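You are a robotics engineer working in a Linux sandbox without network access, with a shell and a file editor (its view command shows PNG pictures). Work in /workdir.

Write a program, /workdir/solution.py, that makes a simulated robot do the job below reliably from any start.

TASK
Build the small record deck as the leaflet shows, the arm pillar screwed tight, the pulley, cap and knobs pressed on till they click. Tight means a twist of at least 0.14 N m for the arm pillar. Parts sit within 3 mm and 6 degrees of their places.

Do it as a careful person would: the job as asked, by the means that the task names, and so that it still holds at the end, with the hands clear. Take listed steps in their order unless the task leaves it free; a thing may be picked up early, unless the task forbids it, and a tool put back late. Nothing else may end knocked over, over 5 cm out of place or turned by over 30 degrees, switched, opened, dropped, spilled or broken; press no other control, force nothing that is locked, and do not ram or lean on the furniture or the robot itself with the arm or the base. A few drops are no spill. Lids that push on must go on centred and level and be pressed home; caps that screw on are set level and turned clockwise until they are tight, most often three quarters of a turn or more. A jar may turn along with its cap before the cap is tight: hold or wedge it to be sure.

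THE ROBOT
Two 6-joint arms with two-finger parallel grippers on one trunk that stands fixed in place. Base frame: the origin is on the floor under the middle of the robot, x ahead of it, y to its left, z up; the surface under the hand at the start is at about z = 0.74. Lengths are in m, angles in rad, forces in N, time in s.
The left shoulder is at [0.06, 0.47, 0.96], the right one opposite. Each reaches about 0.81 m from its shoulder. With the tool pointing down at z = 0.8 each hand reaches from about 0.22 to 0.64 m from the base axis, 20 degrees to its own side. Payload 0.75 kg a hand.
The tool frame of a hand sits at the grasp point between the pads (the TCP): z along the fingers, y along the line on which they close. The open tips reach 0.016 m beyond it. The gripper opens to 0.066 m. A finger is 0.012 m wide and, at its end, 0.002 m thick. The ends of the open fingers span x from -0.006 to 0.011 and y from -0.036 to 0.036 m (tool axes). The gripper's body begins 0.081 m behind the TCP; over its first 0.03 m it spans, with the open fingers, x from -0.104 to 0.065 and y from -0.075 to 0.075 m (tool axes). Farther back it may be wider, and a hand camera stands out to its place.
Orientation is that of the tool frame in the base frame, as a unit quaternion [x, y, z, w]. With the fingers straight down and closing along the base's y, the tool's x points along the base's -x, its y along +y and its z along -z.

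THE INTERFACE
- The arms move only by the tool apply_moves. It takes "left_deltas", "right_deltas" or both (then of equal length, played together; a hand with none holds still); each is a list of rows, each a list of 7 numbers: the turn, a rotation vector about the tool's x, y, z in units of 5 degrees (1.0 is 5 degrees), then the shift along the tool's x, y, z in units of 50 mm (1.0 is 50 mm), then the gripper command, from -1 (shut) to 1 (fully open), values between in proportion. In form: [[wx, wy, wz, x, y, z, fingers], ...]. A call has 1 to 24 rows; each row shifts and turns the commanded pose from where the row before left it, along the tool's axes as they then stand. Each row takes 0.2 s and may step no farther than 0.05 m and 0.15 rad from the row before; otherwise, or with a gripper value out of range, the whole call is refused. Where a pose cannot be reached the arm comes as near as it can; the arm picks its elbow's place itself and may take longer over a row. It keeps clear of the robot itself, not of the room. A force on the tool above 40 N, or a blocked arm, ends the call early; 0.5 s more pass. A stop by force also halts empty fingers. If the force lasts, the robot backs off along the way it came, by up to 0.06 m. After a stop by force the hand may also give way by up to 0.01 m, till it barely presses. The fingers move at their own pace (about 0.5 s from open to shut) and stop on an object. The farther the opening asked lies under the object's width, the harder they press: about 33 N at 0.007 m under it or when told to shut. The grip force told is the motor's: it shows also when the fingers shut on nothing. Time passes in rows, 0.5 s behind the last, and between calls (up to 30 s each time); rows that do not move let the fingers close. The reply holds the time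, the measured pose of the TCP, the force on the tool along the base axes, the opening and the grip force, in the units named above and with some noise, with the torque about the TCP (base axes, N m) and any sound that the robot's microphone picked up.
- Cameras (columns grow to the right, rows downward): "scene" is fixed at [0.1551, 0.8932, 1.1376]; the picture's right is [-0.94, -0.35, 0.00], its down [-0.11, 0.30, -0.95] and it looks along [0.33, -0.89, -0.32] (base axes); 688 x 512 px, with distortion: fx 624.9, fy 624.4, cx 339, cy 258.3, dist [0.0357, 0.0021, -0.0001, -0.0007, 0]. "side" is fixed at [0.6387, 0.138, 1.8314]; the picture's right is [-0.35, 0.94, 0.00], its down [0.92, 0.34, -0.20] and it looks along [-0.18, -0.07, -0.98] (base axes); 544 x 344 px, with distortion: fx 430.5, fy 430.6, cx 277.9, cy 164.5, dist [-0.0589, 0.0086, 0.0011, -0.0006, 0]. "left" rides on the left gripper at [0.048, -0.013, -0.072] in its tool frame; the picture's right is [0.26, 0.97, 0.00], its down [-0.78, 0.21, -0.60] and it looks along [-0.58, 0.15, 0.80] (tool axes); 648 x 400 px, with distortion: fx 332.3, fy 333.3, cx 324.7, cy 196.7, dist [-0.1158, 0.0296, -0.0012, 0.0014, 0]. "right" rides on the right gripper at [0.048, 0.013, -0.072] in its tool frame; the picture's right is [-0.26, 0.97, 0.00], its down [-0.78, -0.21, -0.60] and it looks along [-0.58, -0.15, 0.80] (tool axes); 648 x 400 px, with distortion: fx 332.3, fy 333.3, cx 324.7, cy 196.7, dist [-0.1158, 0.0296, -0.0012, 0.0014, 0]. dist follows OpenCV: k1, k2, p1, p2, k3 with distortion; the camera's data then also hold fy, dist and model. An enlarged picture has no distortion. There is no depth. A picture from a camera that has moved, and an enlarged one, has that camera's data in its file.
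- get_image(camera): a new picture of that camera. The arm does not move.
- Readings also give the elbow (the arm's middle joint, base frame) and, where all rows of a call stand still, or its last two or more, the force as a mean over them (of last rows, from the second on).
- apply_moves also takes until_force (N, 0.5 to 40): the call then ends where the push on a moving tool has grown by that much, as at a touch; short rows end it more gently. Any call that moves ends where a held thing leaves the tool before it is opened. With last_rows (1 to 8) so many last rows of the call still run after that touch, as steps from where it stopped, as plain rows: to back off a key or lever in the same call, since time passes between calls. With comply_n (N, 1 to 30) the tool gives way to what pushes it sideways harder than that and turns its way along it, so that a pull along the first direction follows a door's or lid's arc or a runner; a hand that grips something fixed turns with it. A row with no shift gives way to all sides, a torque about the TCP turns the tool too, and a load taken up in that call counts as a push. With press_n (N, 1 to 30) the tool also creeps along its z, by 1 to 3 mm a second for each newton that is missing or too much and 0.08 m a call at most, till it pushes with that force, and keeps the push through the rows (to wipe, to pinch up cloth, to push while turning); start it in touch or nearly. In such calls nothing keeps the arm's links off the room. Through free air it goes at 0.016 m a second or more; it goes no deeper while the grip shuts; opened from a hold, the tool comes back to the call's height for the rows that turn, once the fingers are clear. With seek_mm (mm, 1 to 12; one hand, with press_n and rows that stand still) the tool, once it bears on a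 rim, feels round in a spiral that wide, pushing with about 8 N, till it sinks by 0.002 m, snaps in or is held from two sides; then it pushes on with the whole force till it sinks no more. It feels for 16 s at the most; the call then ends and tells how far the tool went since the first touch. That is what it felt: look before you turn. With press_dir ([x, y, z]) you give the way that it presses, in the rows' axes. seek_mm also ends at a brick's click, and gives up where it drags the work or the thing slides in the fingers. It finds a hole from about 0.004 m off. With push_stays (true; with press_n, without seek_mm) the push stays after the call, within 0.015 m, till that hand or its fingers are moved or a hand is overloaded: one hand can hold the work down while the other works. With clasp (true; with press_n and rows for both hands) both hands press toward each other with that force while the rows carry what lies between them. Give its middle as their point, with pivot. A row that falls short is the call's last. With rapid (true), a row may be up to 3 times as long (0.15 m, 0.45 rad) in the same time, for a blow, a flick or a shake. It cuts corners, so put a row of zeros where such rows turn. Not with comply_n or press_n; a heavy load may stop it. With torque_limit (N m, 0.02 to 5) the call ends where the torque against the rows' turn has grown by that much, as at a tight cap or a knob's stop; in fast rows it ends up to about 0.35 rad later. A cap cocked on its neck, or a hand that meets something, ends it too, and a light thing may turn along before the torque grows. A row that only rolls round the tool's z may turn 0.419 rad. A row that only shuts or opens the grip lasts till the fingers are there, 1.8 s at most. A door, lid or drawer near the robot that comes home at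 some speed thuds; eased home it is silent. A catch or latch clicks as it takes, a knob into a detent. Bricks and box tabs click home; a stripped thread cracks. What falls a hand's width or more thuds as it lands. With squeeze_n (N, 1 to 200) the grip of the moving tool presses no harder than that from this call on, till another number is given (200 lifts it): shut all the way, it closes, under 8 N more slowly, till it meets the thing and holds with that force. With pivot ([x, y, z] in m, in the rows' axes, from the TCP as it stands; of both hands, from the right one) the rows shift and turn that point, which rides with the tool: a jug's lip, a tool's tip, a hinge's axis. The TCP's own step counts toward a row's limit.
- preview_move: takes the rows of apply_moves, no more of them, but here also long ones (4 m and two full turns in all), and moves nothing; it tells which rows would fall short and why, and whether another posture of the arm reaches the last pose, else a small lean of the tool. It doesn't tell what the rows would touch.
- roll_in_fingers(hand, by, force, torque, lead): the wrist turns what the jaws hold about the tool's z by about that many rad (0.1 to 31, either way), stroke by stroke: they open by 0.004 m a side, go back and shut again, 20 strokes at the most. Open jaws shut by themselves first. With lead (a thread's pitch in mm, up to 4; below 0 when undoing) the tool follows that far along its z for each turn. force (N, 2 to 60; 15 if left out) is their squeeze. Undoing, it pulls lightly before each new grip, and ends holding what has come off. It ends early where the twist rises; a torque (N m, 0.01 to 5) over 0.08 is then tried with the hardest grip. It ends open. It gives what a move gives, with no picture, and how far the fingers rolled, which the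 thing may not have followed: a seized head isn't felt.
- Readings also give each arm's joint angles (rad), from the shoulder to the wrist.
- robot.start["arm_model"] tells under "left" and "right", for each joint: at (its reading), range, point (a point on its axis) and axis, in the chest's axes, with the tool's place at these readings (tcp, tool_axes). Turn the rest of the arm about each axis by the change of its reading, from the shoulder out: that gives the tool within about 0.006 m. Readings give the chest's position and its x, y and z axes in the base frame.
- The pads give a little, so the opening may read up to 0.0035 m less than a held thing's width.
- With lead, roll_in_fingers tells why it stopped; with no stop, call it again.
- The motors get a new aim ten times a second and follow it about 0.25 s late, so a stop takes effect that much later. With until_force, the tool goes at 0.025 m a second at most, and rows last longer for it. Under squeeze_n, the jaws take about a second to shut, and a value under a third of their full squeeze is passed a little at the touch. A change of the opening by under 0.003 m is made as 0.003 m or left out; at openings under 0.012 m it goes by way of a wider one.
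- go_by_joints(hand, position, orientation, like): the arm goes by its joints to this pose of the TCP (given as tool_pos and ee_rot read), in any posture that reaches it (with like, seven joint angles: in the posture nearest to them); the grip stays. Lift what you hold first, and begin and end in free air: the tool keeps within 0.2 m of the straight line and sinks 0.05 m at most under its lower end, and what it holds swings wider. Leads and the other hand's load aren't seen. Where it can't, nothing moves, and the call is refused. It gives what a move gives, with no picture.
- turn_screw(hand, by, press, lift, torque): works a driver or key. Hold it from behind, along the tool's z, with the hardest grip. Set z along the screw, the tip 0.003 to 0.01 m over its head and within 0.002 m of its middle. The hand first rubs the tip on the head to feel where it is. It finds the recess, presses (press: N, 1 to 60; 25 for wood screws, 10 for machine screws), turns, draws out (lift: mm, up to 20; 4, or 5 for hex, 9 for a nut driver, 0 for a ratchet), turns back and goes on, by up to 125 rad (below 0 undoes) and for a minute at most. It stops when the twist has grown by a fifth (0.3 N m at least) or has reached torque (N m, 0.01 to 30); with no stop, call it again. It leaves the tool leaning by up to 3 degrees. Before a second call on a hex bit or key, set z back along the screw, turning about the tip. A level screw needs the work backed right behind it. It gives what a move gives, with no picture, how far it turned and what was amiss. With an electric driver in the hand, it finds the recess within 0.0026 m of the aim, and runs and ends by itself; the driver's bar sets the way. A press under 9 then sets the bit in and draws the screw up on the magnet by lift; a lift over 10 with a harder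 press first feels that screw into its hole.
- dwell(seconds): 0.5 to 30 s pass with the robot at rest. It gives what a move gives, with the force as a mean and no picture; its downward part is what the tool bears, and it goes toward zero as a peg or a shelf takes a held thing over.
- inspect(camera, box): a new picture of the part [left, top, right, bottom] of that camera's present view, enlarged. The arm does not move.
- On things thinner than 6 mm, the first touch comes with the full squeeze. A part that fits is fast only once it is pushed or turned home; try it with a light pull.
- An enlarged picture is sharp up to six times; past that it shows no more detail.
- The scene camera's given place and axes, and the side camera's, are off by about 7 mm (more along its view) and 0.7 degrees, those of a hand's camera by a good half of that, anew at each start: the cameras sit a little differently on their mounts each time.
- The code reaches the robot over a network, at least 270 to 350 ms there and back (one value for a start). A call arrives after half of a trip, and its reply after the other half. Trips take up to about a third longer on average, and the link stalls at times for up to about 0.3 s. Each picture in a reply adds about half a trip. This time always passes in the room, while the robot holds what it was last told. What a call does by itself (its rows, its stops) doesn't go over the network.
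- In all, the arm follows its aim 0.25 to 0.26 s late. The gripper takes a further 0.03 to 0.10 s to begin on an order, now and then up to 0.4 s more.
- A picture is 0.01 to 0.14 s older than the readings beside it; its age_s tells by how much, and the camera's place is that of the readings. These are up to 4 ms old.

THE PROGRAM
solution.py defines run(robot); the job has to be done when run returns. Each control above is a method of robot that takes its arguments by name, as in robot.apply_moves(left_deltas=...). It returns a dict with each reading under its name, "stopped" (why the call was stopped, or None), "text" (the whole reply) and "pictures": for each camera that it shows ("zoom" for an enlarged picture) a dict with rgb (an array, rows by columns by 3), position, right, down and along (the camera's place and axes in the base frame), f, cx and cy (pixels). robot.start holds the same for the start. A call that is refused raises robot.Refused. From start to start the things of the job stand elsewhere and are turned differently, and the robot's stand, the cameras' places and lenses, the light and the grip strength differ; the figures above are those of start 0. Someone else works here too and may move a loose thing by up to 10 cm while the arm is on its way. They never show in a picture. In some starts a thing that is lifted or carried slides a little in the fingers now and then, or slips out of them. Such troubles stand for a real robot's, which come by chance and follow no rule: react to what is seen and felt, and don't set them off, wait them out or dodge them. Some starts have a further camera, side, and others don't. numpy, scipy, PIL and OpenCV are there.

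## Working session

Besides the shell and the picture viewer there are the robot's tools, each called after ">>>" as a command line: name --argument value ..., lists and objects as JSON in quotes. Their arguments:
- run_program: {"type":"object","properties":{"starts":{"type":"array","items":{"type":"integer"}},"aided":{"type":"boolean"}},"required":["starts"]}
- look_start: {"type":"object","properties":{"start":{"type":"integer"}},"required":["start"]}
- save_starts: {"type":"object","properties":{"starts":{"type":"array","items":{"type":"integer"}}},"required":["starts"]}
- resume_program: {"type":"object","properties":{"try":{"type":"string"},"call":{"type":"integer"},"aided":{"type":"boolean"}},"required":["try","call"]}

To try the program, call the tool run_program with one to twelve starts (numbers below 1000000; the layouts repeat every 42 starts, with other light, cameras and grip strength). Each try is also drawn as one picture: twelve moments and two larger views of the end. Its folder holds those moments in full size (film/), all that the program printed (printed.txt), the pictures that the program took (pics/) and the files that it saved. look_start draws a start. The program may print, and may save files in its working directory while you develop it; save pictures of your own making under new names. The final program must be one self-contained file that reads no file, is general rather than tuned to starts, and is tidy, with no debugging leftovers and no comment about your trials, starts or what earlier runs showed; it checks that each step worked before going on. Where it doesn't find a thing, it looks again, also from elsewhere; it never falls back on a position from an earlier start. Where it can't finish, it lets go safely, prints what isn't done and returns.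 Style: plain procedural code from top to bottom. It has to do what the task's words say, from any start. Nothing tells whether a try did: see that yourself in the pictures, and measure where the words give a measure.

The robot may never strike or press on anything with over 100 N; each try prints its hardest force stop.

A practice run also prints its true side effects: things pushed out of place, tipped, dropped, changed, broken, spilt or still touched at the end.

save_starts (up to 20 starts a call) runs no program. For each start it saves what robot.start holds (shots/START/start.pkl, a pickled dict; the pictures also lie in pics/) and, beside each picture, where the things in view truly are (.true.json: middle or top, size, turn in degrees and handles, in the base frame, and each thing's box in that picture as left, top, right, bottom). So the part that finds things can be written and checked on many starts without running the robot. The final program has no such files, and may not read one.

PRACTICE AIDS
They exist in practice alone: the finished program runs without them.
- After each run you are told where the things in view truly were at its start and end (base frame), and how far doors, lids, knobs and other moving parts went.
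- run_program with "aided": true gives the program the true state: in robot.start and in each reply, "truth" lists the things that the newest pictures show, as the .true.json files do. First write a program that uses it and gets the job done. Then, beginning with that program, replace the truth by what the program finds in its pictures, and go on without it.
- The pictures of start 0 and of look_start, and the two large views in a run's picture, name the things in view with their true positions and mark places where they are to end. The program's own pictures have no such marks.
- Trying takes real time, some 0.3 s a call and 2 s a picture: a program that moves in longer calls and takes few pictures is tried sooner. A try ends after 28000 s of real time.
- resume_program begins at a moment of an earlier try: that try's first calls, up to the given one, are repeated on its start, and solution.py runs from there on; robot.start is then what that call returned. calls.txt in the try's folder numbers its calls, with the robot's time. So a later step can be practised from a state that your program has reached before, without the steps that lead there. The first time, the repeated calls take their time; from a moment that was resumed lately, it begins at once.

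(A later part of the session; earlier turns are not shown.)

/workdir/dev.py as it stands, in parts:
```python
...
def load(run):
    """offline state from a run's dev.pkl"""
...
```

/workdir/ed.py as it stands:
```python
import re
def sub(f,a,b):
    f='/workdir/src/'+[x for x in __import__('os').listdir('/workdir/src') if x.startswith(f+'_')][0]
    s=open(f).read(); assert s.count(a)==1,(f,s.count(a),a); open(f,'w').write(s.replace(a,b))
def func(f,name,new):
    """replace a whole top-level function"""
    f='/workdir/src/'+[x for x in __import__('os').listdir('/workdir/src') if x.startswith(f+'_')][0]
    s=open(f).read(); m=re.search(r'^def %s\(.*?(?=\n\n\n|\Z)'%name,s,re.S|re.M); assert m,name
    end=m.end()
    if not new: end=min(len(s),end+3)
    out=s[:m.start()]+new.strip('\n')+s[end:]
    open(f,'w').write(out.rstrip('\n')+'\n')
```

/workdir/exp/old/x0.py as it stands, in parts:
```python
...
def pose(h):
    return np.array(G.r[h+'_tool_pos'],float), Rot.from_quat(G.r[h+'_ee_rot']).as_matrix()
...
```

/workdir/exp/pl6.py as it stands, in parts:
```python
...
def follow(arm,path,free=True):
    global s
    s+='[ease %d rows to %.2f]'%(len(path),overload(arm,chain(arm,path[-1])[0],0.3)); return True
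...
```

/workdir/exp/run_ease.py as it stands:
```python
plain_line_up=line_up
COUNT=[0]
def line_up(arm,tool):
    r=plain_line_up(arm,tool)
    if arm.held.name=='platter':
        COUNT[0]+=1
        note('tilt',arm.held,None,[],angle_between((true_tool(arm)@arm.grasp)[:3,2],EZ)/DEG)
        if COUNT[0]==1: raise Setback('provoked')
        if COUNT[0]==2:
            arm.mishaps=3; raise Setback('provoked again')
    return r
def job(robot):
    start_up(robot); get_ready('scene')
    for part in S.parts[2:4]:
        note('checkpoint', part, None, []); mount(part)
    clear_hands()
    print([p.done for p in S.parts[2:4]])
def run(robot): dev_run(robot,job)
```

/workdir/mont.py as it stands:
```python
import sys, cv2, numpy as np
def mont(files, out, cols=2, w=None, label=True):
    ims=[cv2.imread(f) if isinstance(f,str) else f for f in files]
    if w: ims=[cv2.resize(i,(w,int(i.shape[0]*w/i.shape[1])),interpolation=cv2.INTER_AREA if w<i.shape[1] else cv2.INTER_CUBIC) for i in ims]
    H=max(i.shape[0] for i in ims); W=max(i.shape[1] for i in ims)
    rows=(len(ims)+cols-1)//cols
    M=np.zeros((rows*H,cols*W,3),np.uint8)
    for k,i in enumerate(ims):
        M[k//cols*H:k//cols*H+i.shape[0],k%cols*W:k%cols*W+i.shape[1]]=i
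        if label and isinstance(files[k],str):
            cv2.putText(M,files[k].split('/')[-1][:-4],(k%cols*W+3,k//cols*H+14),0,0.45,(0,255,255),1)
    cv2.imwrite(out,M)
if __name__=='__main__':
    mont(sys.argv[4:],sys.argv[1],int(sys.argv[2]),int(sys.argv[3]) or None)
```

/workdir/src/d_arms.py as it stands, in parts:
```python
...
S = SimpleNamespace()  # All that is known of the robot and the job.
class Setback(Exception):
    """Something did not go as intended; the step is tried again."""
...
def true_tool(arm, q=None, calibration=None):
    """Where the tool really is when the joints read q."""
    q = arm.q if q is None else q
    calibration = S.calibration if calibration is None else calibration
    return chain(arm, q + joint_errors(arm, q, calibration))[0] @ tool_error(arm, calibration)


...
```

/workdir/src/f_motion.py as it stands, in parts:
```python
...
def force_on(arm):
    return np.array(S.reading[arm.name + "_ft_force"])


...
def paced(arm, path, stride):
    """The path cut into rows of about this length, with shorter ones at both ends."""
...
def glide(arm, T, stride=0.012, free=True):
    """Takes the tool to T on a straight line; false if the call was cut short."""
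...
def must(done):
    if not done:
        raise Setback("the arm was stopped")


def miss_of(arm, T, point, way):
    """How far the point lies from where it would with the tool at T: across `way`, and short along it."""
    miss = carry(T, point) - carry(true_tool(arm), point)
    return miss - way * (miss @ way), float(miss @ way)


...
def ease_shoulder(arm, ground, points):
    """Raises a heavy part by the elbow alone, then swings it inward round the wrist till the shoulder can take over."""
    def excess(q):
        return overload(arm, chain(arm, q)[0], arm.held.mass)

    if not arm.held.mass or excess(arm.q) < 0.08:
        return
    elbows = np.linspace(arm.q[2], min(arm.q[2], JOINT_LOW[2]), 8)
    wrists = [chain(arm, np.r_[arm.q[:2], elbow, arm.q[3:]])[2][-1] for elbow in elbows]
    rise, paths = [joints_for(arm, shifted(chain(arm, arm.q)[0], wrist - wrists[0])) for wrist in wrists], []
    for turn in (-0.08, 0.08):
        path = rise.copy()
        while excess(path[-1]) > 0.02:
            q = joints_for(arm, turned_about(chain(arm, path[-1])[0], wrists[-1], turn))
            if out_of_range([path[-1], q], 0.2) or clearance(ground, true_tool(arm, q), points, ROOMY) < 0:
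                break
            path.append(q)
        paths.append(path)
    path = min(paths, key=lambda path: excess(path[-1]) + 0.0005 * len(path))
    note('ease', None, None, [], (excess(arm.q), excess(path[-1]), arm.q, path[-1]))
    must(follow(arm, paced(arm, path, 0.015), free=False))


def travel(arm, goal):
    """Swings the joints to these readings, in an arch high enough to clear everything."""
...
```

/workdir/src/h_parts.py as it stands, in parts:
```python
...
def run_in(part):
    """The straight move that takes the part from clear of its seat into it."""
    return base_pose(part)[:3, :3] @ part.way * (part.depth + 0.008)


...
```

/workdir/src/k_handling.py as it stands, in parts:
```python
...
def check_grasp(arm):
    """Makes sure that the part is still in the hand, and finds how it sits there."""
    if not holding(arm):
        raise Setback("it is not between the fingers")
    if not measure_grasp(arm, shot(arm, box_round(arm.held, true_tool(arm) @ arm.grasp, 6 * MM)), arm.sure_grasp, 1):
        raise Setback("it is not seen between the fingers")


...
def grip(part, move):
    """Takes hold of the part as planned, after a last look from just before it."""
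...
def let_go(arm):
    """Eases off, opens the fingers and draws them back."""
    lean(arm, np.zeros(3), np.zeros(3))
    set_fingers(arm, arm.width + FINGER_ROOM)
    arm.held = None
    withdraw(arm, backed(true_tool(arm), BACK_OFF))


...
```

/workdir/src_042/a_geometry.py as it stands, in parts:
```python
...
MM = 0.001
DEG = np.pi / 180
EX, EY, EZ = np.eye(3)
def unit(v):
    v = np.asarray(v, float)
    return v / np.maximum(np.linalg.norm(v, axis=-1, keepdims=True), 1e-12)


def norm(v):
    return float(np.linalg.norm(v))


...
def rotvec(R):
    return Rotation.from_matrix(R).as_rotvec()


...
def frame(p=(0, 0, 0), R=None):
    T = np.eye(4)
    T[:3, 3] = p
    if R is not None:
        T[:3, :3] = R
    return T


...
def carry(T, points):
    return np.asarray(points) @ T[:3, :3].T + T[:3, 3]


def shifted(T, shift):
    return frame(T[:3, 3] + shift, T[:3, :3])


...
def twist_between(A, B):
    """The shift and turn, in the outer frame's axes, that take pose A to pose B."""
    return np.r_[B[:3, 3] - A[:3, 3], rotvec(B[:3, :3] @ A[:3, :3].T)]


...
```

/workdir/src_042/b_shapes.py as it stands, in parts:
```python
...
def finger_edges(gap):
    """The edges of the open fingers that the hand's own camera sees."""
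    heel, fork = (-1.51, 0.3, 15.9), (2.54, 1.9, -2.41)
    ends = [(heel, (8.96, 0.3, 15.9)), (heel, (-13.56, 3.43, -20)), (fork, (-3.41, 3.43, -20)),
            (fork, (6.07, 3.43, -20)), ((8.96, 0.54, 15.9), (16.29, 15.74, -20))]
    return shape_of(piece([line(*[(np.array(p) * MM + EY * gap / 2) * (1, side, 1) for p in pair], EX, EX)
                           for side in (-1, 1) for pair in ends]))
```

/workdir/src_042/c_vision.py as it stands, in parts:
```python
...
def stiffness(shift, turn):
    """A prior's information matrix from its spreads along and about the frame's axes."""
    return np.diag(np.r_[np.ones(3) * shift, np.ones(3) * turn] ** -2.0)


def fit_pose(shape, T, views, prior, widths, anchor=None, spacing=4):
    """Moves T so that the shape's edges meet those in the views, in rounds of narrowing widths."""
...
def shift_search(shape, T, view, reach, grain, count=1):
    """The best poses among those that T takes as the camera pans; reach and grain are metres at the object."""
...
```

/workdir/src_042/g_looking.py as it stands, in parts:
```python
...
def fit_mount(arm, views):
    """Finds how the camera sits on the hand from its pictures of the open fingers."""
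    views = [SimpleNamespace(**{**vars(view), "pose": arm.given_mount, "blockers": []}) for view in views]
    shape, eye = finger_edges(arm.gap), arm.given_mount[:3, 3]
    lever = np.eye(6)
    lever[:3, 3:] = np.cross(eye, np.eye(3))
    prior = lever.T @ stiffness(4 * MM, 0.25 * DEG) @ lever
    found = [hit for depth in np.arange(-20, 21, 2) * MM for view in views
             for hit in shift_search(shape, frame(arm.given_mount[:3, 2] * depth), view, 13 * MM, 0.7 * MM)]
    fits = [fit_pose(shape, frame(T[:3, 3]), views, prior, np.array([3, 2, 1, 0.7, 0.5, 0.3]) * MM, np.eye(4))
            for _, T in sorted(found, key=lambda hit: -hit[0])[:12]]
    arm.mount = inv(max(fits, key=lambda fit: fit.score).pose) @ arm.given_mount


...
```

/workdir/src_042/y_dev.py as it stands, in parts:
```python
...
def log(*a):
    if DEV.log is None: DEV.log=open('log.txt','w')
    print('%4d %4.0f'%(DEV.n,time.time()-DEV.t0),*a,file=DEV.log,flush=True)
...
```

View /workdir/tmp/a.png

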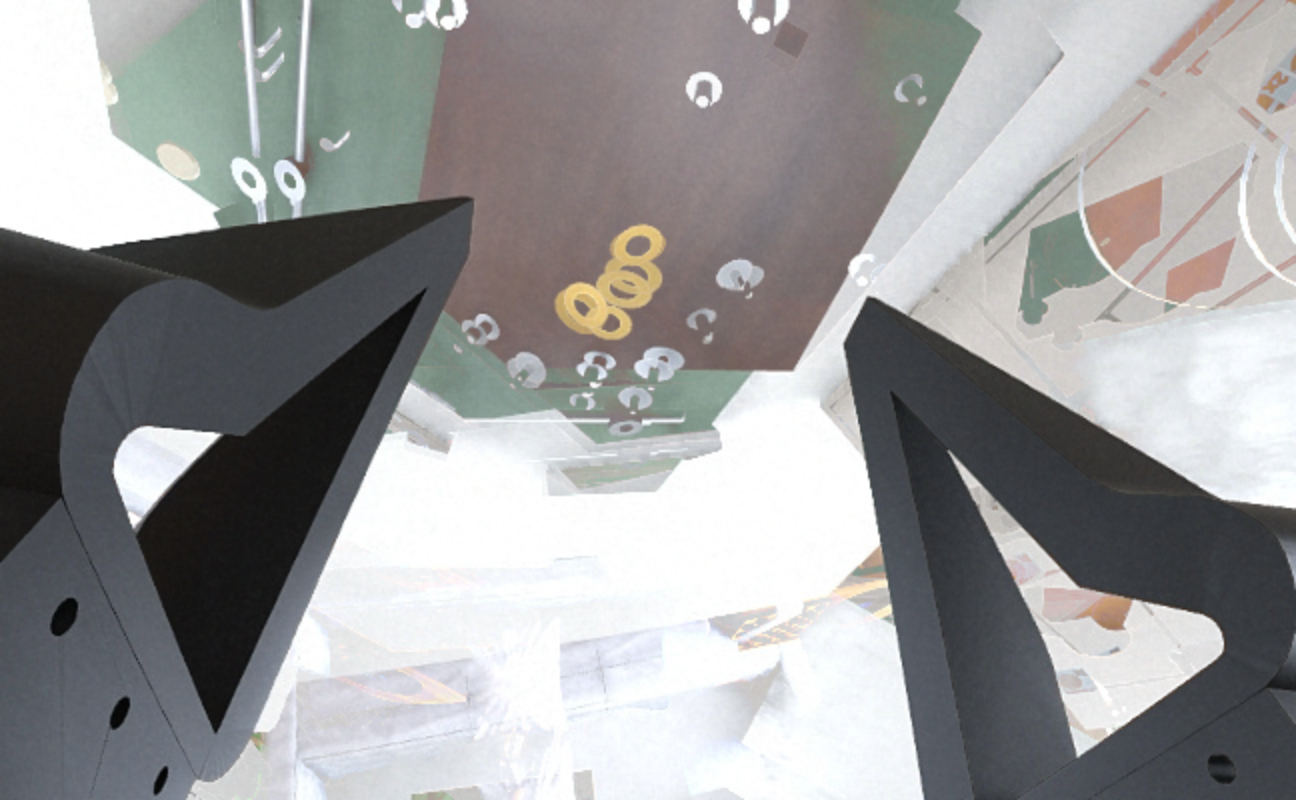

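```bash
cd /workdir && cat > exp/mt2.py <<'EOF'
from dev import *
def fits(arm,views):
    views=[SimpleNamespace(**{**vars(view),"pose":arm.given_mount,"blockers":[]}) for view in views]
    shape,eye=finger_edges(views[0].gap),arm.given_mount[:3,3]
    lever=np.eye(6); lever[:3,3:]=np.cross(eye,np.eye(3))
    found=[hit for depth in np.arange(-30,31,2)*MM for view in views for hit in shift_search(shape,frame(arm.given_mount[:3,2]*depth),view,16*MM,0.7*MM)]
    found=sorted(found,key=lambda h:-h[0]); res=[]
    uniq=[]
    for s,T in found[:12]:
        if all(norm(T[:3,3]-u)>0.1*MM for u in uniq): uniq.append(T[:3,3])
    for sd,widths in ((4,[3,2,1,0.7,0.5,0.3]),(10,[3,2,1,0.7,0.5,0.3]),(10,[1.5,1,0.7,0.5,0.3]),(10,[1,1,0.7,0.5,0.3])):
        prior=lever.T@stiffness(sd*MM,0.25*DEG)@lever
        fs=[fit_pose(shape,frame(u),views,prior,np.array(widths)*MM,np.eye(4)) for u in uniq]
        res.append(max(fs,key=lambda f:f.score))
    return found[0],res
for f in sorted(glob.glob('runs/*/dev.pkl'))[int(sys.argv[1])::2]:
    run=f.split('/')[1]
    if run<'012': continue
    try: d,views=load(run)
    except Exception as e: print(run,'skip',e); continue
    for arm in S.arms:
        own=[v for v in views if v.arm is arm][:7]
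        if len(own)<5: continue
        hit,res=fits(arm,own)
        tip=lambda f: carry(f.pose,(0,0,0.008))*1000
        print(run,arm.name[0],'hit %.2f'%hit[0],(hit[1][:3,3]@arm.given_mount[:3,:3]*1000).round(1),'|',' '.join('%.3f'%r.score for r in res),'|',' '.join('%.2f'%norm(tip(r)-tip(res[2])) for r in res),'|',' '.join('%.2f'%(norm(twist_between(r.pose,res[2].pose)[3:])/DEG) for r in res),'rot',(rotvec(res[2].pose[:3,:3])/DEG).round(2),flush=True)
EOF
(./py exp/mt2.py 0 > tmp/mt0.txt & ./py exp/mt2.py 1 > tmp/mt1.txt; wait); sort tmp/mt0.txt tmp/mt1.txt | cut -c1-170
```

```text
012_start10 l hit 0.77 [-2.  4. -6.] | 0.859 0.859 0.859 0.859 | 0.00 0.00 0.00 0.00 | 0.00 0.00 0.00 0.00 rot [-0.16 -0.25  0.23]
012_start10 r hit 0.80 [3.2 2.1 0. ] | 0.770 0.770 0.770 0.770 | 0.00 0.00 0.00 0.00 | 0.00 0.00 0.00 0.00 rot [ 0.04 -0.   -0.11]
012_start11 l hit 0.75 [-1.   2.9 -7.9] | 0.863 0.863 0.863 0.863 | 0.00 0.00 0.00 0.00 | 0.00 0.00 0.00 0.00 rot [-0.05  0.05  0.07]
012_start11 r hit 0.74 [-1.   2.9 -7.9] | 0.836 0.836 0.836 0.836 | 0.00 0.00 0.00 0.00 | 0.00 0.00 0.00 0.00 rot [0.63 0.21 0.06]
012_start13 l hit 0.69 [-1.9 -1.9 -8.1] | 0.837 0.836 0.836 0.836 | 0.00 0.00 0.00 0.00 | 0.00 0.00 0.00 0.00 rot [-0.47  0.14  0.48]
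012_start13 r hit 0.79 [0.  3.8 2.1] | 0.782 0.782 0.782 0.782 | 0.00 0.00 0.00 0.00 | 0.00 0.00 0.00 0.00 rot [ 0.39 -0.29 -0.1 ]
012_start14 l hit 0.70 [1.1 6.  2.1] | 0.804 0.804 0.804 0.804 | 0.00 0.00 0.00 0.00 | 0.01 0.00 0.00 0.00 rot [-0.32  0.07  0.66]
012_start14 r hit 0.67 [ 1.   2.  -5.9] | 0.733 0.733 0.733 0.733 | 0.00 0.00 0.00 0.00 | 0.00 0.00 0.00 0.00 rot [-0.04 -0.25  0.38]
012_start15 l hit 0.79 [-1.7 -1.1  7.9] | 0.866 0.866 0.866 0.866 | 0.01 0.00 0.00 0.00 | 0.00 0.00 0.00 0.00 rot [-0.03 -0.29 -0.01]
012_start15 r hit 0.74 [ 1.   4.1 -3.9] | 0.813 0.813 0.813 0.813 | 0.00 0.00 0.00 0.00 | 0.00 0.00 0.00 0.00 rot [ 0.26 -0.16  0.28]
012_start16 l hit 0.77 [-1.6  3.2  0.1] | 0.865 0.865 0.865 0.865 | 0.00 0.00 0.00 0.00 | 0.00 0.00 0.00 0.00 rot [-0.4  -0.17  0.19]
012_start16 r hit 0.78 [-0.5  0.5  0. ] | 0.803 0.804 0.804 0.804 | 0.00 0.00 0.00 0.00 | 0.00 0.00 0.00 0.00 rot [ 0.04  0.02 -0.16]
012_start2 l hit 0.76 [-1.  -2.1 -2.1] | 0.822 0.822 0.822 0.822 | 0.00 0.00 0.00 0.00 | 0.00 0.00 0.00 0.00 rot [ 0.16 -0.22 -0.01]
012_start2 r hit 0.76 [-1.1  0.5  2. ] | 0.826 0.826 0.826 0.826 | 0.00 0.00 0.00 0.00 | 0.00 0.00 0.00 0.00 rot [ 0.25  0.05 -0.11]
012_start3 l hit 0.72 [ 3.  1. -4.] | 0.841 0.841 0.841 0.841 | 0.00 0.00 0.00 0.00 | 0.00 0.00 0.00 0.00 rot [-0.38  0.2  -0.05]
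012_start3 r hit 0.70 [ 0.6 -4.4  3.7] | 0.782 0.783 0.783 0.783 | 0.01 0.00 0.00 0.00 | 0.00 0.00 0.00 0.00 rot [ 0.16 -0.15  0.08]
012_start5 l hit 0.70 [-4.3 -2.2  1.8] | 0.824 0.823 0.823 0.823 | 0.00 0.00 0.00 0.00 | 0.01 0.00 0.00 0.00 rot [ 0.12 -0.17  0.35]
012_start5 r hit 0.73 [ 4.2  0.  -2.1] | 0.781 0.781 0.781 0.781 | 0.00 0.00 0.00 0.00 | 0.01 0.00 0.00 0.00 rot [-0.12 -0.06 -0.32]
012_start6 l hit 0.79 [-1.1  0.   2. ] | 0.853 0.853 0.853 0.853 | 0.00 0.00 0.00 0.00 | 0.00 0.00 0.00 0.00 rot [-0.27  0.22  0.55]
012_start6 r hit 0.74 [ 1.  0. -6.] | 0.813 0.814 0.814 0.814 | 0.00 0.00 0.00 0.00 | 0.00 0.00 0.00 0.00 rot [ 0.46  0.11 -0.12]
012_start7 l hit 0.74 [-4.1 -2.1 -2.2] | 0.823 0.823 0.823 0.823 | 0.00 0.00 0.00 0.00 | 0.01 0.00 0.00 0.00 rot [ 0.1   0.21 -0.17]
012_start7 r hit 0.76 [-3.   0.  -6.1] | 0.777 0.777 0.777 0.777 | 0.00 0.00 0.00 0.00 | 0.01 0.00 0.00 0.00 rot [0.11 0.38 0.28]
012_start9 l hit 0.80 [-0.   1.7  6. ] | 0.847 0.846 0.847 0.847 | 0.01 0.00 0.00 0.00 | 0.00 0.00 0.00 0.00 rot [-0.03  0.14  0.26]
012_start9 r hit 0.73 [ 0. -0. -2.] | 0.834 0.834 0.834 0.834 | 0.00 0.00 0.00 0.00 | 0.00 0.00 0.00 0.00 rot [ 0.3  -0.06 -0.03]
013_start2 l hit 0.76 [-1.  -2.1 -2.1] | 0.822 0.822 0.822 0.822 | 0.00 0.00 0.00 0.00 | 0.00 0.00 0.00 0.00 rot [ 0.16 -0.22 -0.01]
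013_start2 r hit 0.37 [ 16.    0.9 -15.6] | 0.474 0.497 0.494 0.496 | 3.37 0.87 0.00 0.50 | 0.07 0.03 0.00 0.04 rot [ 0.21 -0.01  0.19]
016_start17 l hit 0.48 [ 17.3   7.3 -28.6] | 0.296 0.296 0.315 0.321 | 8.63 16.12 0.00 1.90 | 0.10 0.06 0.00 0.10 rot [ 0.03 -0.08  0.01]
016_start17 r hit 0.78 [-3.2  1.6 -0. ] | 0.824 0.823 0.823 0.823 | 0.00 0.00 0.00 0.00 | 0.00 0.00 0.00 0.00 rot [ 0.77  0.13 -0.08]
016_start2 l hit 0.40 [  6.6   4.9 -20.3] | 0.446 0.453 0.428 0.421 | 0.77 1.07 0.00 0.52 | 0.05 0.07 0.00 0.07 rot [ 0.01 -0.19 -0.21]
016_start2 r hit 0.77 [-1.1  0.5  2. ] | 0.825 0.825 0.825 0.825 | 0.00 0.00 0.00 0.00 | 0.00 0.00 0.00 0.00 rot [ 0.26  0.04 -0.11]
016_start4 l hit 0.40 [12.3  5.1 -2.8] | 0.449 0.461 0.449 0.449 | 28.54 0.50 0.00 0.02 | 0.10 0.01 0.00 0.01 rot [-0.21 -0.15 -0.16]
016_start4 r hit 0.75 [-1.9  1.  -8. ] | 0.788 0.787 0.788 0.787 | 0.00 0.00 0.00 0.00 | 0.00 0.00 0.00 0.00 rot [0.09 0.07 0.28]
016_start8 l hit 0.38 [ -4.9   2.1 -30.2] | 0.443 0.452 0.447 0.439 | 0.10 2.24 0.00 0.15 | 0.05 0.07 0.00 0.02 rot [ 0.1   0.15 -0.31]
016_start8 r hit 0.68 [  0.9   7.6 -10. ] | 0.761 0.759 0.759 0.759 | 0.01 0.00 0.00 0.00 | 0.01 0.00 0.00 0.00 rot [ 0.15 -0.38 -0.8 ]
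019_start17 l hit 0.46 [ -8.2   3.7 -26.5] | 0.473 0.474 0.475 0.472 | 0.15 1.03 0.00 30.78 | 0.04 0.03 0.00 0.36 rot [-0.33  0.02 -0.38]
019_start17 r hit 0.77 [-3.2  1.6 -0. ] | 0.822 0.825 0.825 0.825 | 0.00 0.00 0.00 0.00 | 0.01 0.00 0.00 0.00 rot [ 0.79  0.13 -0.07]
019_start2 l hit 0.56 [ -1.5   3.7 -25.9] | 0.490 0.566 0.568 0.569 | 13.71 0.01 0.00 0.00 | 1.86 0.01 0.00 0.01 rot [ 0.32 -0.27  0.55]
019_start2 r hit 0.37 [ 14.7   1.7 -21.5] | 0.468 0.497 0.495 0.433 | 2.58 0.28 0.00 7.10 | 0.05 0.03 0.00 0.58 rot [0.25 0.03 0.22]
019_start4 l hit 0.53 [  1.6   6.5 -20. ] | 0.414 0.557 0.558 0.558 | 21.29 0.01 0.00 0.00 | 0.73 0.01 0.00 0.00 rot [-0.04 -0.18  0.31]
019_start4 r hit 0.41 [-17.5   9.2 -26.5] | 0.499 0.506 0.474 0.455 | 1.26 1.36 0.00 47.99 | 0.11 0.20 0.00 0.18 rot [ 0.23 -0.    0.35]
019_start8 l hit 0.57 [  1.6   3.3 -19.9] | 0.464 0.565 0.564 0.565 | 10.87 0.00 0.00 0.00 | 0.78 0.00 0.00 0.01 rot [0.28 0.08 0.04]
019_start8 r hit 0.36 [ 17.2   4.8 -24.2] | 0.262 0.475 0.440 0.437 | 38.08 42.99 0.00 41.42 | 0.42 0.08 0.00 0.47 rot [ 0.16 -0.36 -0.18]
022_start0 l hit 0.76 [1.1 0.  4. ] | 0.815 0.816 0.816 0.815 | 0.00 0.00 0.00 0.00 | 0.00 0.00 0.00 0.00 rot [-0.31  0.01 -0.02]
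022_start0 r hit 0.73 [-0.  -1.  -2.1] | 0.761 0.761 0.761 0.761 | 0.00 0.00 0.00 0.00 | 0.00 0.00 0.00 0.00 rot [ 0.06  0.25 -0.03]
022_start17 l hit 0.74 [-0. -0. -4.] | 0.843 0.844 0.844 0.844 | 0.00 0.00 0.00 0.00 | 0.00 0.00 0.00 0.00 rot [-0.35 -0.01 -0.35]
022_start17 r hit 0.78 [-3.2  1.6 -0. ] | 0.824 0.825 0.825 0.824 | 0.00 0.00 0.00 0.00 | 0.00 0.00 0.00 0.00 rot [ 0.77  0.13 -0.08]
022_start2 l hit 0.76 [-1.  -2.1 -2.1] | 0.820 0.820 0.820 0.820 | 0.00 0.00 0.00 0.00 | 0.00 0.00 0.00 0.00 rot [ 0.16 -0.22 -0.  ]
022_start2 r hit 0.77 [-1.1  0.5  2. ] | 0.824 0.825 0.825 0.825 | 0.00 0.00 0.00 0.00 | 0.00 0.00 0.00 0.00 rot [ 0.26  0.05 -0.11]
022_start4 l hit 0.78 [0.5 2.6 0.1] | 0.803 0.804 0.804 0.804 | 0.00 0.00 0.00 0.00 | 0.00 0.00 0.00 0.00 rot [-0.22 -0.18 -0.04]
022_start4 r hit 0.76 [-1.9  1.  -8. ] | 0.787 0.787 0.787 0.787 | 0.00 0.00 0.00 0.00 | 0.01 0.00 0.00 0.00 rot [0.09 0.07 0.27]
022_start8 l hit 0.74 [ 0.  -1.6 -0.1] | 0.777 0.777 0.777 0.777 | 0.00 0.00 0.00 0.00 | 0.00 0.00 0.00 0.00 rot [ 0.16  0.06 -0.2 ]
022_start8 r hit 0.70 [ 1.   6.8 -8. ] | 0.761 0.761 0.761 0.761 | 0.01 0.00 0.00 0.00 | 0.01 0.00 0.00 0.00 rot [ 0.14 -0.38 -0.81]
035_start42 l hit 0.73 [ 0.5 -1.1 -0. ] | 0.814 0.814 0.814 0.814 | 0.00 0.00 0.00 0.00 | 0.00 0.00 0.00 0.00 rot [-0.07  0.01  0.07]
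035_start42 r hit 0.73 [ 3.  6. -6.] | 0.802 0.801 0.802 0.802 | 0.00 0.00 0.00 0.00 | 0.00 0.00 0.00 0.00 rot [ 0.39 -0.2  -0.39]
035_start47 l hit 0.71 [-3.8 -0.5  1.9] | 0.830 0.830 0.830 0.830 | 0.00 0.00 0.00 0.00 | 0.01 0.00 0.00 0.00 rot [-0.16  0.15  0.22]
035_start47 r hit 0.76 [ 2.  0. -4.] | 0.799 0.800 0.800 0.799 | 0.00 0.00 0.00 0.00 | 0.00 0.00 0.00 0.00 rot [ 0.14  0.04 -0.19]
035_start48 l hit 0.75 [-4.1  3.  -4. ] | 0.866 0.866 0.866 0.866 | 0.00 0.00 0.00 0.00 | 0.01 0.00 0.00 0.00 rot [-0.35 -0.23  0.43]
035_start48 r hit 0.81 [-2.8 -1.7  3.9] | 0.865 0.865 0.865 0.865 | 0.00 0.00 0.00 0.00 | 0.00 0.00 0.00 0.00 rot [ 0.2   0.01 -0.04]
035_start55 l hit 0.68 [-4.3  0.   1.9] | 0.834 0.835 0.835 0.835 | 0.01 0.00 0.00 0.00 | 0.01 0.00 0.00 0.00 rot [-0.19 -0.12  0.02]
035_start55 r hit 0.73 [ 0.   1.9 -9.9] | 0.722 0.722 0.722 0.721 | 0.00 0.00 0.00 0.00 | 0.00 0.01 0.00 0.00 rot [ 0.33 -0.02  0.1 ]
036_start47 l hit 0.71 [-3.8 -0.5  1.9] | 0.828 0.828 0.828 0.828 | 0.00 0.00 0.00 0.00 | 0.01 0.00 0.00 0.00 rot [-0.16  0.15  0.22]
036_start47 r hit 0.76 [ 2.  0. -4.] | 0.798 0.798 0.798 0.798 | 0.00 0.00 0.00 0.00 | 0.00 0.00 0.00 0.00 rot [ 0.13  0.04 -0.19]
036_start48 l hit 0.75 [-4.1  3.  -4. ] | 0.861 0.861 0.861 0.861 | 0.00 0.00 0.00 0.00 | 0.00 0.00 0.00 0.00 rot [-0.34 -0.24  0.44]
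036_start48 r hit 0.80 [-2.8 -1.7  3.9] | 0.864 0.864 0.864 0.864 | 0.00 0.00 0.00 0.00 | 0.00 0.00 0.00 0.00 rot [ 0.2   0.   -0.04]
036_start51 l hit 0.81 [2.2 2.2 2. ] | 0.851 0.851 0.851 0.851 | 0.00 0.00 0.00 0.00 | 0.00 0.00 0.00 0.00 rot [-0.47 -0.18  0.22]
036_start51 r hit 0.75 [-2.  0. -6.] | 0.780 0.780 0.780 0.780 | 0.00 0.00 0.00 0.00 | 0.00 0.00 0.00 0.00 rot [0.35 0.06 0.09]
036_start55 l hit 0.68 [-4.3  0.   1.9] | 0.836 0.837 0.837 0.837 | 0.01 0.00 0.00 0.00 | 0.01 0.00 0.00 0.00 rot [-0.19 -0.12  0.02]
036_start55 r hit 0.73 [ 0.   1.9 -9.9] | 0.723 0.723 0.723 0.723 | 0.00 0.00 0.00 0.00 | 0.00 0.00 0.00 0.00 rot [ 0.33 -0.02  0.1 ]
042_start117 l hit 0.77 [ 1.6 -0.5  2. ] | 0.878 0.878 0.878 0.878 | 0.00 0.00 0.00 0.00 | 0.00 0.00 0.00 0.00 rot [-0.09 -0.12  0.04]
042_start117 r hit 0.76 [-1.7 -2.8  3.9] | 0.819 0.819 0.819 0.819 | 0.00 0.00 0.00 0.00 | 0.00 0.00 0.00 0.00 rot [ 0.21  0.26 -0.29]
042_start33 l hit 0.73 [ 0.  -2.1 -2.1] | 0.860 0.860 0.860 0.860 | 0.00 0.00 0.00 0.00 | 0.00 0.00 0.00 0.00 rot [-0.05  0.13 -0.04]
042_start33 r hit 0.72 [ 1.9 -2.9 -8.2] | 0.807 0.807 0.807 0.807 | 0.00 0.00 0.00 0.00 | 0.00 0.00 0.00 0.00 rot [-0.07  0.52 -0.12]
042_start34 l hit 0.81 [3.4 1.7 6. ] | 0.826 0.825 0.826 0.826 | 0.00 0.00 0.00 0.00 | 0.00 0.00 0.00 0.00 rot [-0.26 -0.24  0.19]
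042_start34 r hit 0.73 [ 3.1 -2.  -4.2] | 0.851 0.851 0.851 0.851 | 0.00 0.00 0.00 0.00 | 0.00 0.00 0.00 0.00 rot [ 0.1   0.53 -0.28]
042_start35 l hit 0.76 [-6.2  0.  -2.2] | 0.842 0.842 0.842 0.842 | 0.00 0.00 0.00 0.00 | 0.01 0.00 0.00 0.00 rot [-0.12  0.13  0.46]
042_start35 r hit 0.75 [-0.  -2.  -4.1] | 0.825 0.825 0.825 0.825 | 0.00 0.00 0.00 0.00 | 0.00 0.00 0.00 0.00 rot [0.43 0.11 0.07]
042_start37 l hit 0.77 [ 1.   4.  -3.9] | 0.854 0.854 0.854 0.854 | 0.00 0.00 0.00 0.00 | 0.00 0.00 0.00 0.00 rot [ 0.16 -0.15 -0.07]
042_start37 r hit 0.71 [-1.  -5.2 -2.2] | 0.839 0.840 0.840 0.840 | 0.00 0.00 0.00 0.00 | 0.00 0.00 0.00 0.00 rot [ 0.02  0.05 -0.02]
042_start39 l hit 0.76 [-1.  -1.  -2.1] | 0.887 0.887 0.887 0.887 | 0.00 0.00 0.00 0.00 | 0.00 0.00 0.00 0.00 rot [-0.18  0.31  0.1 ]
042_start39 r hit 0.74 [-0.5 -1.6 -0.1] | 0.827 0.828 0.828 0.828 | 0.00 0.00 0.00 0.00 | 0.00 0.00 0.00 0.00 rot [0.16 0.23 0.05]
042_start41 l hit 0.75 [0.5 0.  0. ] | 0.760 0.760 0.760 0.760 | 0.00 0.00 0.00 0.00 | 0.00 0.00 0.00 0.00 rot [-0.49 -0.09  0.1 ]
042_start41 r hit 0.75 [1.1 4.5 6.1] | 0.793 0.794 0.794 0.794 | 0.00 0.00 0.00 0.00 | 0.01 0.00 0.00 0.00 rot [ 0.49  0.23 -0.41]
042_start75 l hit 0.76 [-0.6 -1.1  6. ] | 0.873 0.873 0.873 0.873 | 0.00 0.00 0.00 0.00 | 0.00 0.00 0.00 0.00 rot [-0.14  0.11  0.5 ]
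042_start75 r hit 0.73 [-4.  -2.  -6.2] | 0.795 0.795 0.795 0.795 | 0.00 0.00 0.00 0.00 | 0.00 0.00 0.00 0.00 rot [0.14 0.53 0.01]
044_start120 l hit 0.79 [1.1 1.7 4. ] | 0.842 0.842 0.842 0.842 | 0.00 0.00 0.00 0.00 | 0.00 0.00 0.00 0.00 rot [-0.34  0.08  0.2 ]
044_start120 r hit 0.72 [3.8 3.8 2. ] | 0.775 0.775 0.775 0.775 | 0.00 0.00 0.00 0.00 | 0.01 0.00 0.00 0.00 rot [ 0.3   0.01 -0.3 ]
044_start34 l hit 0.81 [3.4 1.7 6. ] | 0.829 0.829 0.829 0.829 | 0.00 0.00 0.00 0.00 | 0.00 0.00 0.00 0.00 rot [-0.25 -0.25  0.2 ]
044_start34 r hit 0.73 [ 3.1 -2.  -4.2] | 0.849 0.849 0.849 0.849 | 0.00 0.00 0.00 0.00 | 0.00 0.00 0.00 0.00 rot [ 0.11  0.53 -0.28]
044_start61 l hit 0.72 [-2.  -5.  -4.3] | 0.855 0.856 0.855 0.855 | 0.00 0.00 0.00 0.00 | 0.01 0.00 0.00 0.00 rot [-0.2  -0.26 -0.1 ]
044_start61 r hit 0.79 [4.5 3.3 4. ] | 0.838 0.839 0.837 0.837 | 0.00 0.00 0.00 0.00 | 0.01 0.01 0.00 0.00 rot [ 0.31 -0.02 -0.22]
044_start68 l hit 0.72 [-1.1 -1.6 -0.1] | 0.808 0.808 0.808 0.808 | 0.00 0.00 0.00 0.00 | 0.00 0.01 0.00 0.00 rot [0.15 0.54 0.64]
044_start68 r hit 0.75 [ 1.  -3.1 -2.2] | 0.804 0.803 0.803 0.803 | 0.00 0.00 0.00 0.00 | 0.00 0.00 0.00 0.00 rot [ 0.09  0.42 -0.02]
044_start76 l hit 0.77 [ 1.  -3.1 -2.2] | 0.859 0.859 0.859 0.859 | 0.00 0.00 0.00 0.00 | 0.00 0.00 0.00 0.00 rot [ 0.06 -0.    0.01]
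044_start76 r hit 0.81 [ 2.4  1.8 14. ] | 0.857 0.858 0.858 0.858 | 0.01 0.00 0.00 0.00 | 0.00 0.00 0.00 0.00 rot [-0.15 -0.06 -0.45]
044_start87 l hit 0.76 [-1.9  1.  -8. ] | 0.843 0.843 0.843 0.843 | 0.00 0.00 0.00 0.00 | 0.00 0.00 0.00 0.00 rot [ 0.06 -0.3   0.24]
044_start87 r hit 0.75 [ 0.  1. -6.] | 0.846 0.846 0.846 0.846 | 0.00 0.00 0.00 0.00 | 0.00 0.00 0.00 0.00 rot [ 0.44 -0.24 -0.12]
044_start90 l hit 0.75 [-1.6 -2.7  1.8] | 0.845 0.845 0.845 0.845 | 0.00 0.00 0.00 0.00 | 0.00 0.00 0.00 0.00 rot [-0.38  0.22  0.25]
044_start90 r hit 0.76 [ 1.  0. -4.] | 0.810 0.810 0.810 0.810 | 0.00 0.00 0.00 0.00 | 0.00 0.00 0.00 0.00 rot [ 0.27  0.23 -0.05]
044_start95 l hit 0.75 [-1.1 -0.   4. ] | 0.779 0.780 0.780 0.780 | 0.00 0.00 0.00 0.00 | 0.00 0.00 0.00 0.00 rot [-0.04 -0.25 -0.25]
044_start95 r hit 0.67 [2.7 2.2 2. ] | 0.760 0.760 0.760 0.760 | 0.00 0.00 0.00 0.00 | 0.01 0.00 0.00 0.00 rot [0.07 0.11 0.09]
045_start137 l hit 0.75 [-2.8  2.8  4. ] | 0.839 0.839 0.839 0.839 | 0.00 0.00 0.00 0.00 | 0.01 0.00 0.00 0.00 rot [-0.2   0.01  0.31]
045_start137 r hit 0.69 [-0.  -2.1 -2.1] | 0.831 0.830 0.831 0.830 | 0.00 0.00 0.00 0.00 | 0.00 0.00 0.00 0.00 rot [ 0.5   0.18 -0.35]
045_start145 l hit 0.78 [2.3 0.6 6. ] | 0.816 0.816 0.816 0.816 | 0.00 0.00 0.00 0.00 | 0.00 0.00 0.00 0.00 rot [-0.51  0.07  0.06]
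045_start145 r hit 0.75 [-0.  -1.  -8.1] | 0.775 0.775 0.775 0.775 | 0.00 0.00 0.00 0.00 | 0.00 0.00 0.00 0.00 rot [ 0.34 -0.11  0.24]
045_start157 l hit 0.70 [-2.  -2.  -4.1] | 0.824 0.824 0.824 0.824 | 0.00 0.00 0.00 0.00 | 0.00 0.00 0.00 0.00 rot [-0.12  0.19  0.02]
045_start157 r hit 0.71 [ 2.4  2.9 12. ] | 0.763 0.763 0.763 0.763 | 0.01 0.00 0.00 0.00 | 0.01 0.00 0.00 0.00 rot [ 0.07  0.05 -0.08]
045_start159 l hit 0.77 [ 2.4 -4.2 15.7] | 0.661 0.890 0.890 0.890 | 7.67 0.00 0.00 0.00 | 1.11 0.00 0.00 0.00 rot [-0.1   0.4  -0.04]
045_start159 r hit 0.73 [ 3.   0.  -4.1] | 0.784 0.784 0.784 0.784 | 0.00 0.00 0.00 0.00 | 0.01 0.00 0.00 0.00 rot [ 0.16 -0.08 -0.05]
```

```bash
cd /workdir && cat > tmp/e.py <<'EOF'
from ed import *
sub('g','''    prior = lever.T @ stiffness(4 * MM, 0.25 * DEG) @ lever
    found = [hit for depth in np.arange(-20, 21, 2) * MM for view in views
             for hit in shift_search(shape, frame(arm.given_mount[:3, 2] * depth), view, 13 * MM, 0.7 * MM)]
    fits = [fit_pose(shape, frame(T[:3, 3]), views, prior, np.array([3, 2, 1, 0.7, 0.5, 0.3]) * MM, np.eye(4))''','''    prior = lever.T @ stiffness(10 * MM, 0.25 * DEG) @ lever
    found = [hit for depth in np.arange(-30, 31, 2) * MM for view in views
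             for hit in shift_search(shape, frame(arm.given_mount[:3, 2] * depth), view, 16 * MM, 0.7 * MM)]
    fits = [fit_pose(shape, frame(T[:3, 3]), views, prior, np.array([1.5, 1, 0.7, 0.5, 0.3]) * MM, np.eye(4))''')
EOF
PYTHONPATH=. python3 tmp/e.py
cat > exp/rise.py <<'EOF'
from dev import *
import re
for f in sorted(glob.glob('runs/04[245]*/calls.pkl')):
    run=f.split('/')[1]; calls=pickle.load(open(f,'rb')); out=[]
    for line in open(f'runs/{run}/log.txt'):
        m=re.match(r'\s*(\d+)\s+\d+ #\d+ closed (\w+)',line)
        if m:
            k=int(m[1])-1
            if k+2>=len(calls) or calls[k+2][0]!='apply_moves': continue
            side=[s for s in('left','right') if s+'_deltas' in calls[k][1]][0]
            z=[calls[k+j][2][side+'_tool_pos'][2]*1000 for j in range(3)]
            out.append('%s %.0f/%.0f(F%.0f)'%(m[2][:4],z[1]-z[0],z[2]-z[0],calls[k][2][side+'_ft_force'][2]) if m[2]=='platter' or z[2]-z[0]<19 else '')
    print(run,' '.join(filter(None,out)))
EOF
./py exp/rise.py
```

```text
042_start117 spin 6/18(F2) plat 1/14(F3) pill -0/-0(F11) pill 0/-0(F2) pill -0/-0(F6) pill -0/-0(F5) pill 0/-0(F7) pill 0/-0(F7) pill 0/0(F4) pill -0/-0(F0) pill -0/-0(F1) head 5/18(F1)
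042_start33 spin 3/16(F2) plat 1/15(F4) pill -0/-0(F3) pill 0/-0(F4) pill 0/-0(F7) pill -0/-0(F2) pill -0/0(F2) pill 0/-0(F5) pill -0/-1(F2) pill -0/-0(F9) pill -0/-1(F3)
042_start34 plat 3/13(F1) plat -0/1(F3)
042_start35 plat 7/21(F0) pill -0/-0(F4) pill 0/-0(F2) pill -0/-0(F1) pill 0/-0(F6) pill 0/-0(F6) pill -0/-0(F4) pill -0/-0(F0) pill 0/-0(F1) pill -0/-0(F7)
042_start37 plat 6/21(F2) pill 0/1(F-0) pill 1/2(F0) pill 1/2(F-0) pill 1/2(F2) pill 1/2(F1) pill 1/2(F4) pill 1/2(F2) pill 1/2(F1) pill 1/2(F5) pill 1/2(F2) pill 2/2(F2)
042_start39 plat 0/13(F2) pill -0/-1(F7) pill -0/-0(F6) pill -0/-0(F2) pill -0/-0(F4) pill 0/0(F2) pill -0/-0(F7) pill 0/-0(F2) pill 0/-0(F4)
042_start41 plat 9/25(F1) pill -0/-1(F3) pill 0/-0(F2) pill -1/-1(F-0) pill -0/-0(F3) pill -0/-0(F4) pill -0/-1(F1) pill -0/-1(F2) pill -0/-1(F2) pill -0/-0(F7)
042_start75 spin 3/19(F2) plat 1/15(F4) pill 0/1(F5) pill 0/0(F8) pill -0/-0(F3) pill 0/0(F7) pill -0/-0(F3) pill 0/0(F9) pill -0/-0(F2) pill -0/-0(F3) pill 0/0(F1) head 4/18(F2)
044_start120 plat 3/20(F7) pill 3/5(F0) pill 2/4(F4) pill 2/5(F-1) pill 3/5(F1) pill 2/4(F0) pill 3/5(F6) pill 2/5(F2) pill 2/4(F-1) pill 2/5(F5) pill 2/4(F-3) arm -0/-2(F0) cap 6/19(F2)
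044_start34 plat 0/14(F5) plat 0/12(F1) pill -0/-0(F1) pill 0/-0(F9) pill -0/-0(F4) pill -1/-1(F-0) pill -0/-0(F13) pill -0/-1(F2) pill -0/-0(F8) pill -0/-1(F4) pill -0/-1(F11) weig 6/17(F2)
044_start61 plat 3/17(F3) pill 0/0(F4) pill -0/-0(F2) pill -0/-0(F5) pill 0/-0(F2) pill -0/-0(F10) pill -0/-0(F0) pill 0/-0(F1) pill 0/0(F8) pill 0/-0(F2) pill -1/-1(F2)
044_start68 plat 1/14(F4) plat 1/16(F3) pill -0/-0(F8) pill -0/-0(F6) pill 0/-0(F4) pill 0/0(F6) pill -0/-0(F8) pill -0/-0(F2) pill -0/-0(F7) pill -0/-0(F0) pill 0/1(F-1) pill 0/0(F7)
044_start76 plat 1/13(F1) plat 0/10(F4) pill -0/-0(F8) pill -0/-1(F3) pill -0/-0(F5) pill 0/-0(F8) pill 0/-1(F2) pill -0/-0(F10) pill -0/-1(F4) pill -0/-0(F6) pill -0/-0(F7) weig 4/18(F3)
044_start87 plat 2/17(F5) pill 0/-0(F4) pill -0/-0(F2) pill -0/-0(F10) pill -1/-1(F5) pill 0/-0(F5) pill -0/-0(F5) pill -0/-1(F0) pill -0/-0(F6) pill -0/-0(F2) weig 6/19(F4)
044_start90 plat 2/15(F4) pill 0/-0(F2) pill -0/-0(F6) pill 0/-0(F6) pill -0/-0(F6) pill 0/-0(F-0) pill 0/0(F6) pill -0/-1(F0) pill -0/0(F1) pill -0/-0(F1)
044_start95 plat 6/23(F3) plat 3/16(F2) pill 0/-0(F4) pill 0/-0(F1) pill 0/0(F10) pill -0/-1(F3) pill -0/-1(F1) pill 0/-0(F-0) pill -0/-1(F0) pill -0/-1(F2) pill -0/-0(F4)
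045_start137 plat 2/16(F2) plat 6/21(F4) plat 3/20(F4)
045_start145 plat 2/16(F3) plat 0/14(F3)
045_start157 plat 1/16(F3) plat 1/13(F3) plat 1/14(F3)
045_start159 plat 0/0(F28) plat -0/0(F29) plat -0/0(F19) plat -0/0(F29) plat -0/0(F27) plat 0/-0(F27) plat 0/0(F35) plat 0/-0(F31) plat 0/1(F22) plat 1/7(F20)
```

```bash
cd /workdir && cat > tmp/e.py <<'EOF'
from ed import *
func('k','pick_up','''def draw_out(arm, way_out):
    """Draws the gripped part this far, or farther if the arm sags under it; false if it does not follow."""
    goal, way = shifted(true_tool(arm), way_out), unit(way_out)
    for beyond in (-0.6, 0, 0.8):
        must(glide(arm, shifted(goal, beyond * way_out), stride=0.006, free=False))
        short = miss_of(arm, goal, np.zeros(3), way)[1]
        if short + beyond * norm(way_out) > 7 * MM and force_on(arm) @ way < -14:
            break
        if beyond >= 0 and short < 20 * MM:
            return True
    return False


def pick_up(part, move):
    """Lifts a loose part, or draws a mounted one off its seat."""
    grip(part, move)
    if not draw_out(move.arm, -run_in(part) if part.mounted else EZ * 0.025):
        let_go(move.arm)
        raise Setback("it does not come away")
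    part.pose, part.mounted, part.fastened = None, False, False
    check_grasp(move.arm)
''')
sub('f','''    must(follow(arm, paced(arm, path, 0.015), free=False))


def travel''','''    must(follow(arm, paced(arm, path + [path[-1] - (0, 0.3, 0, 0, 0, 0)], 0.015), free=False))


def travel''')
EOF
PYTHONPATH=. python3 tmp/e.py; grep -n "def draw_out" -B3 -A26 src/k_handling.py; grep -vE "close |slide |measure pl|plinth plinth" runs/045_start137/log.txt | cut -c1-220 | sed -n '/3platter/,$p' | head -20;  ./mk exp/run_ease.py; rm -rf runs/045_*/pics runs/045_*/film; rm -f runs/01[3469]_*/dev.pkl
```

```text
140-        raise Setback("the fingers have missed it")
141-
142-
143:def draw_out(arm, way_out):
144-    """Draws the gripped part this far, or farther if the arm sags under it; false if it does not follow."""
145-    goal, way = shifted(true_tool(arm), way_out), unit(way_out)
146-    for beyond in (-0.6, 0, 0.8):
147-        must(glide(arm, shifted(goal, beyond * way_out), stride=0.006, free=False))
148-        short = miss_of(arm, goal, np.zeros(3), way)[1]
149-        if short + beyond * norm(way_out) > 7 * MM and force_on(arm) @ way < -14:
150-            break
151-        if beyond >= 0 and short < 20 * MM:
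152-            return True
153-    return False
154-
155-
156-def pick_up(part, move):
157-    """Lifts a loose part, or draws a mounted one off its seat."""
158-    grip(part, move)
159-    if not draw_out(move.arm, -run_in(part) if part.mounted else EZ * 0.025):
160-        let_go(move.arm)
161-        raise Setback("it does not come away")
162-    part.pose, part.mounted, part.fastened = None, False, False
163-    check_grasp(move.arm)
164-
165-
166-def let_go(arm):
167-    """Eases off, opens the fingers and draws them back."""
168-    lean(arm, np.zeros(3), np.zeros(3))
169-    set_fingers(arm, arm.width + FINGER_ROOM)
 126  391 CHECKPOINT 3platter 126
 131  402 #39 examine platter merit 0.75 edge 0.75 n 1243 at [577.52 348.76 767.8 ] axis [ 0. -0.  1.] 
 131  402 #40 plan platter  ('left', 45, np.float64(0.26), np.float64(1.05))
 138  414 #46 closed platter  [36.5   0.58 -0.54 -0.15]
 147  451 #53 tilt platter  0.3511695663810999
 147  451 #54 SETBACK plinth  platter: provoked
 147  451 #55 ease plinth  (np.float64(0.2106490920996782), np.float64(0.0542300555683104), array([-0.7 ,  0.97,  0.86, -0.3 ,  0.54, -2.76]), array([-0.7 ,  0.97,  0.45, -0.78,  2.02, -1.36]))
 150  472   ! apply_moves stopped in row 10 (left hand): the held thing left the tool; the commanded pose is now the measured one heard: thud | stopped in row 10 (left hand): the held thing left the tool; the commanded p
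 150  472 #56 SETBACK plinth  platter: the arm was stopped
 177  516 #68 board plinth  [-0.96  0.17  0.24  0.    0.    0.14]
 189  538 #73 examine platter merit 0.76 edge 0.78 n 1221 at [444.97 155.87 768.18] axis [-0.  0.  1.] 
 189  538 #74 plan platter  ('left', 54, np.float64(0.28), np.float64(1.09))
 196  554 #79 closed platter  [36.4   0.19  0.07  0.11]
 204  593 #86 tilt platter  0.3816814986506707
 204  593 #87 SETBACK plinth  platter: provoked again
 204  593 #88 ease plinth  (np.float64(0.20654378872074575), np.float64(0.05811238479584224), array([-0.86,  0.98,  0.92,  0.87,  0.5 ,  2.03]), array([-0.86,  0.98,  0.45,  0.95,  1.99,  1.41]))
 222  653 #96 board plinth  [ 0.32  0.11  0.14  0.    0.   -0.07]
 244  711 #102 examine platter merit 0.75 edge 0.77 n 1225 at [559.62 219.15 767.76] axis [-0.  0.  1.] 
 244  711 #103 plan platter  ('left', 48, np.float64(0.27), np.float64(1.1))
 250  725 #108 closed platter  [36.5  -0.87 -0.13  0.03]
2759 solution.py
```

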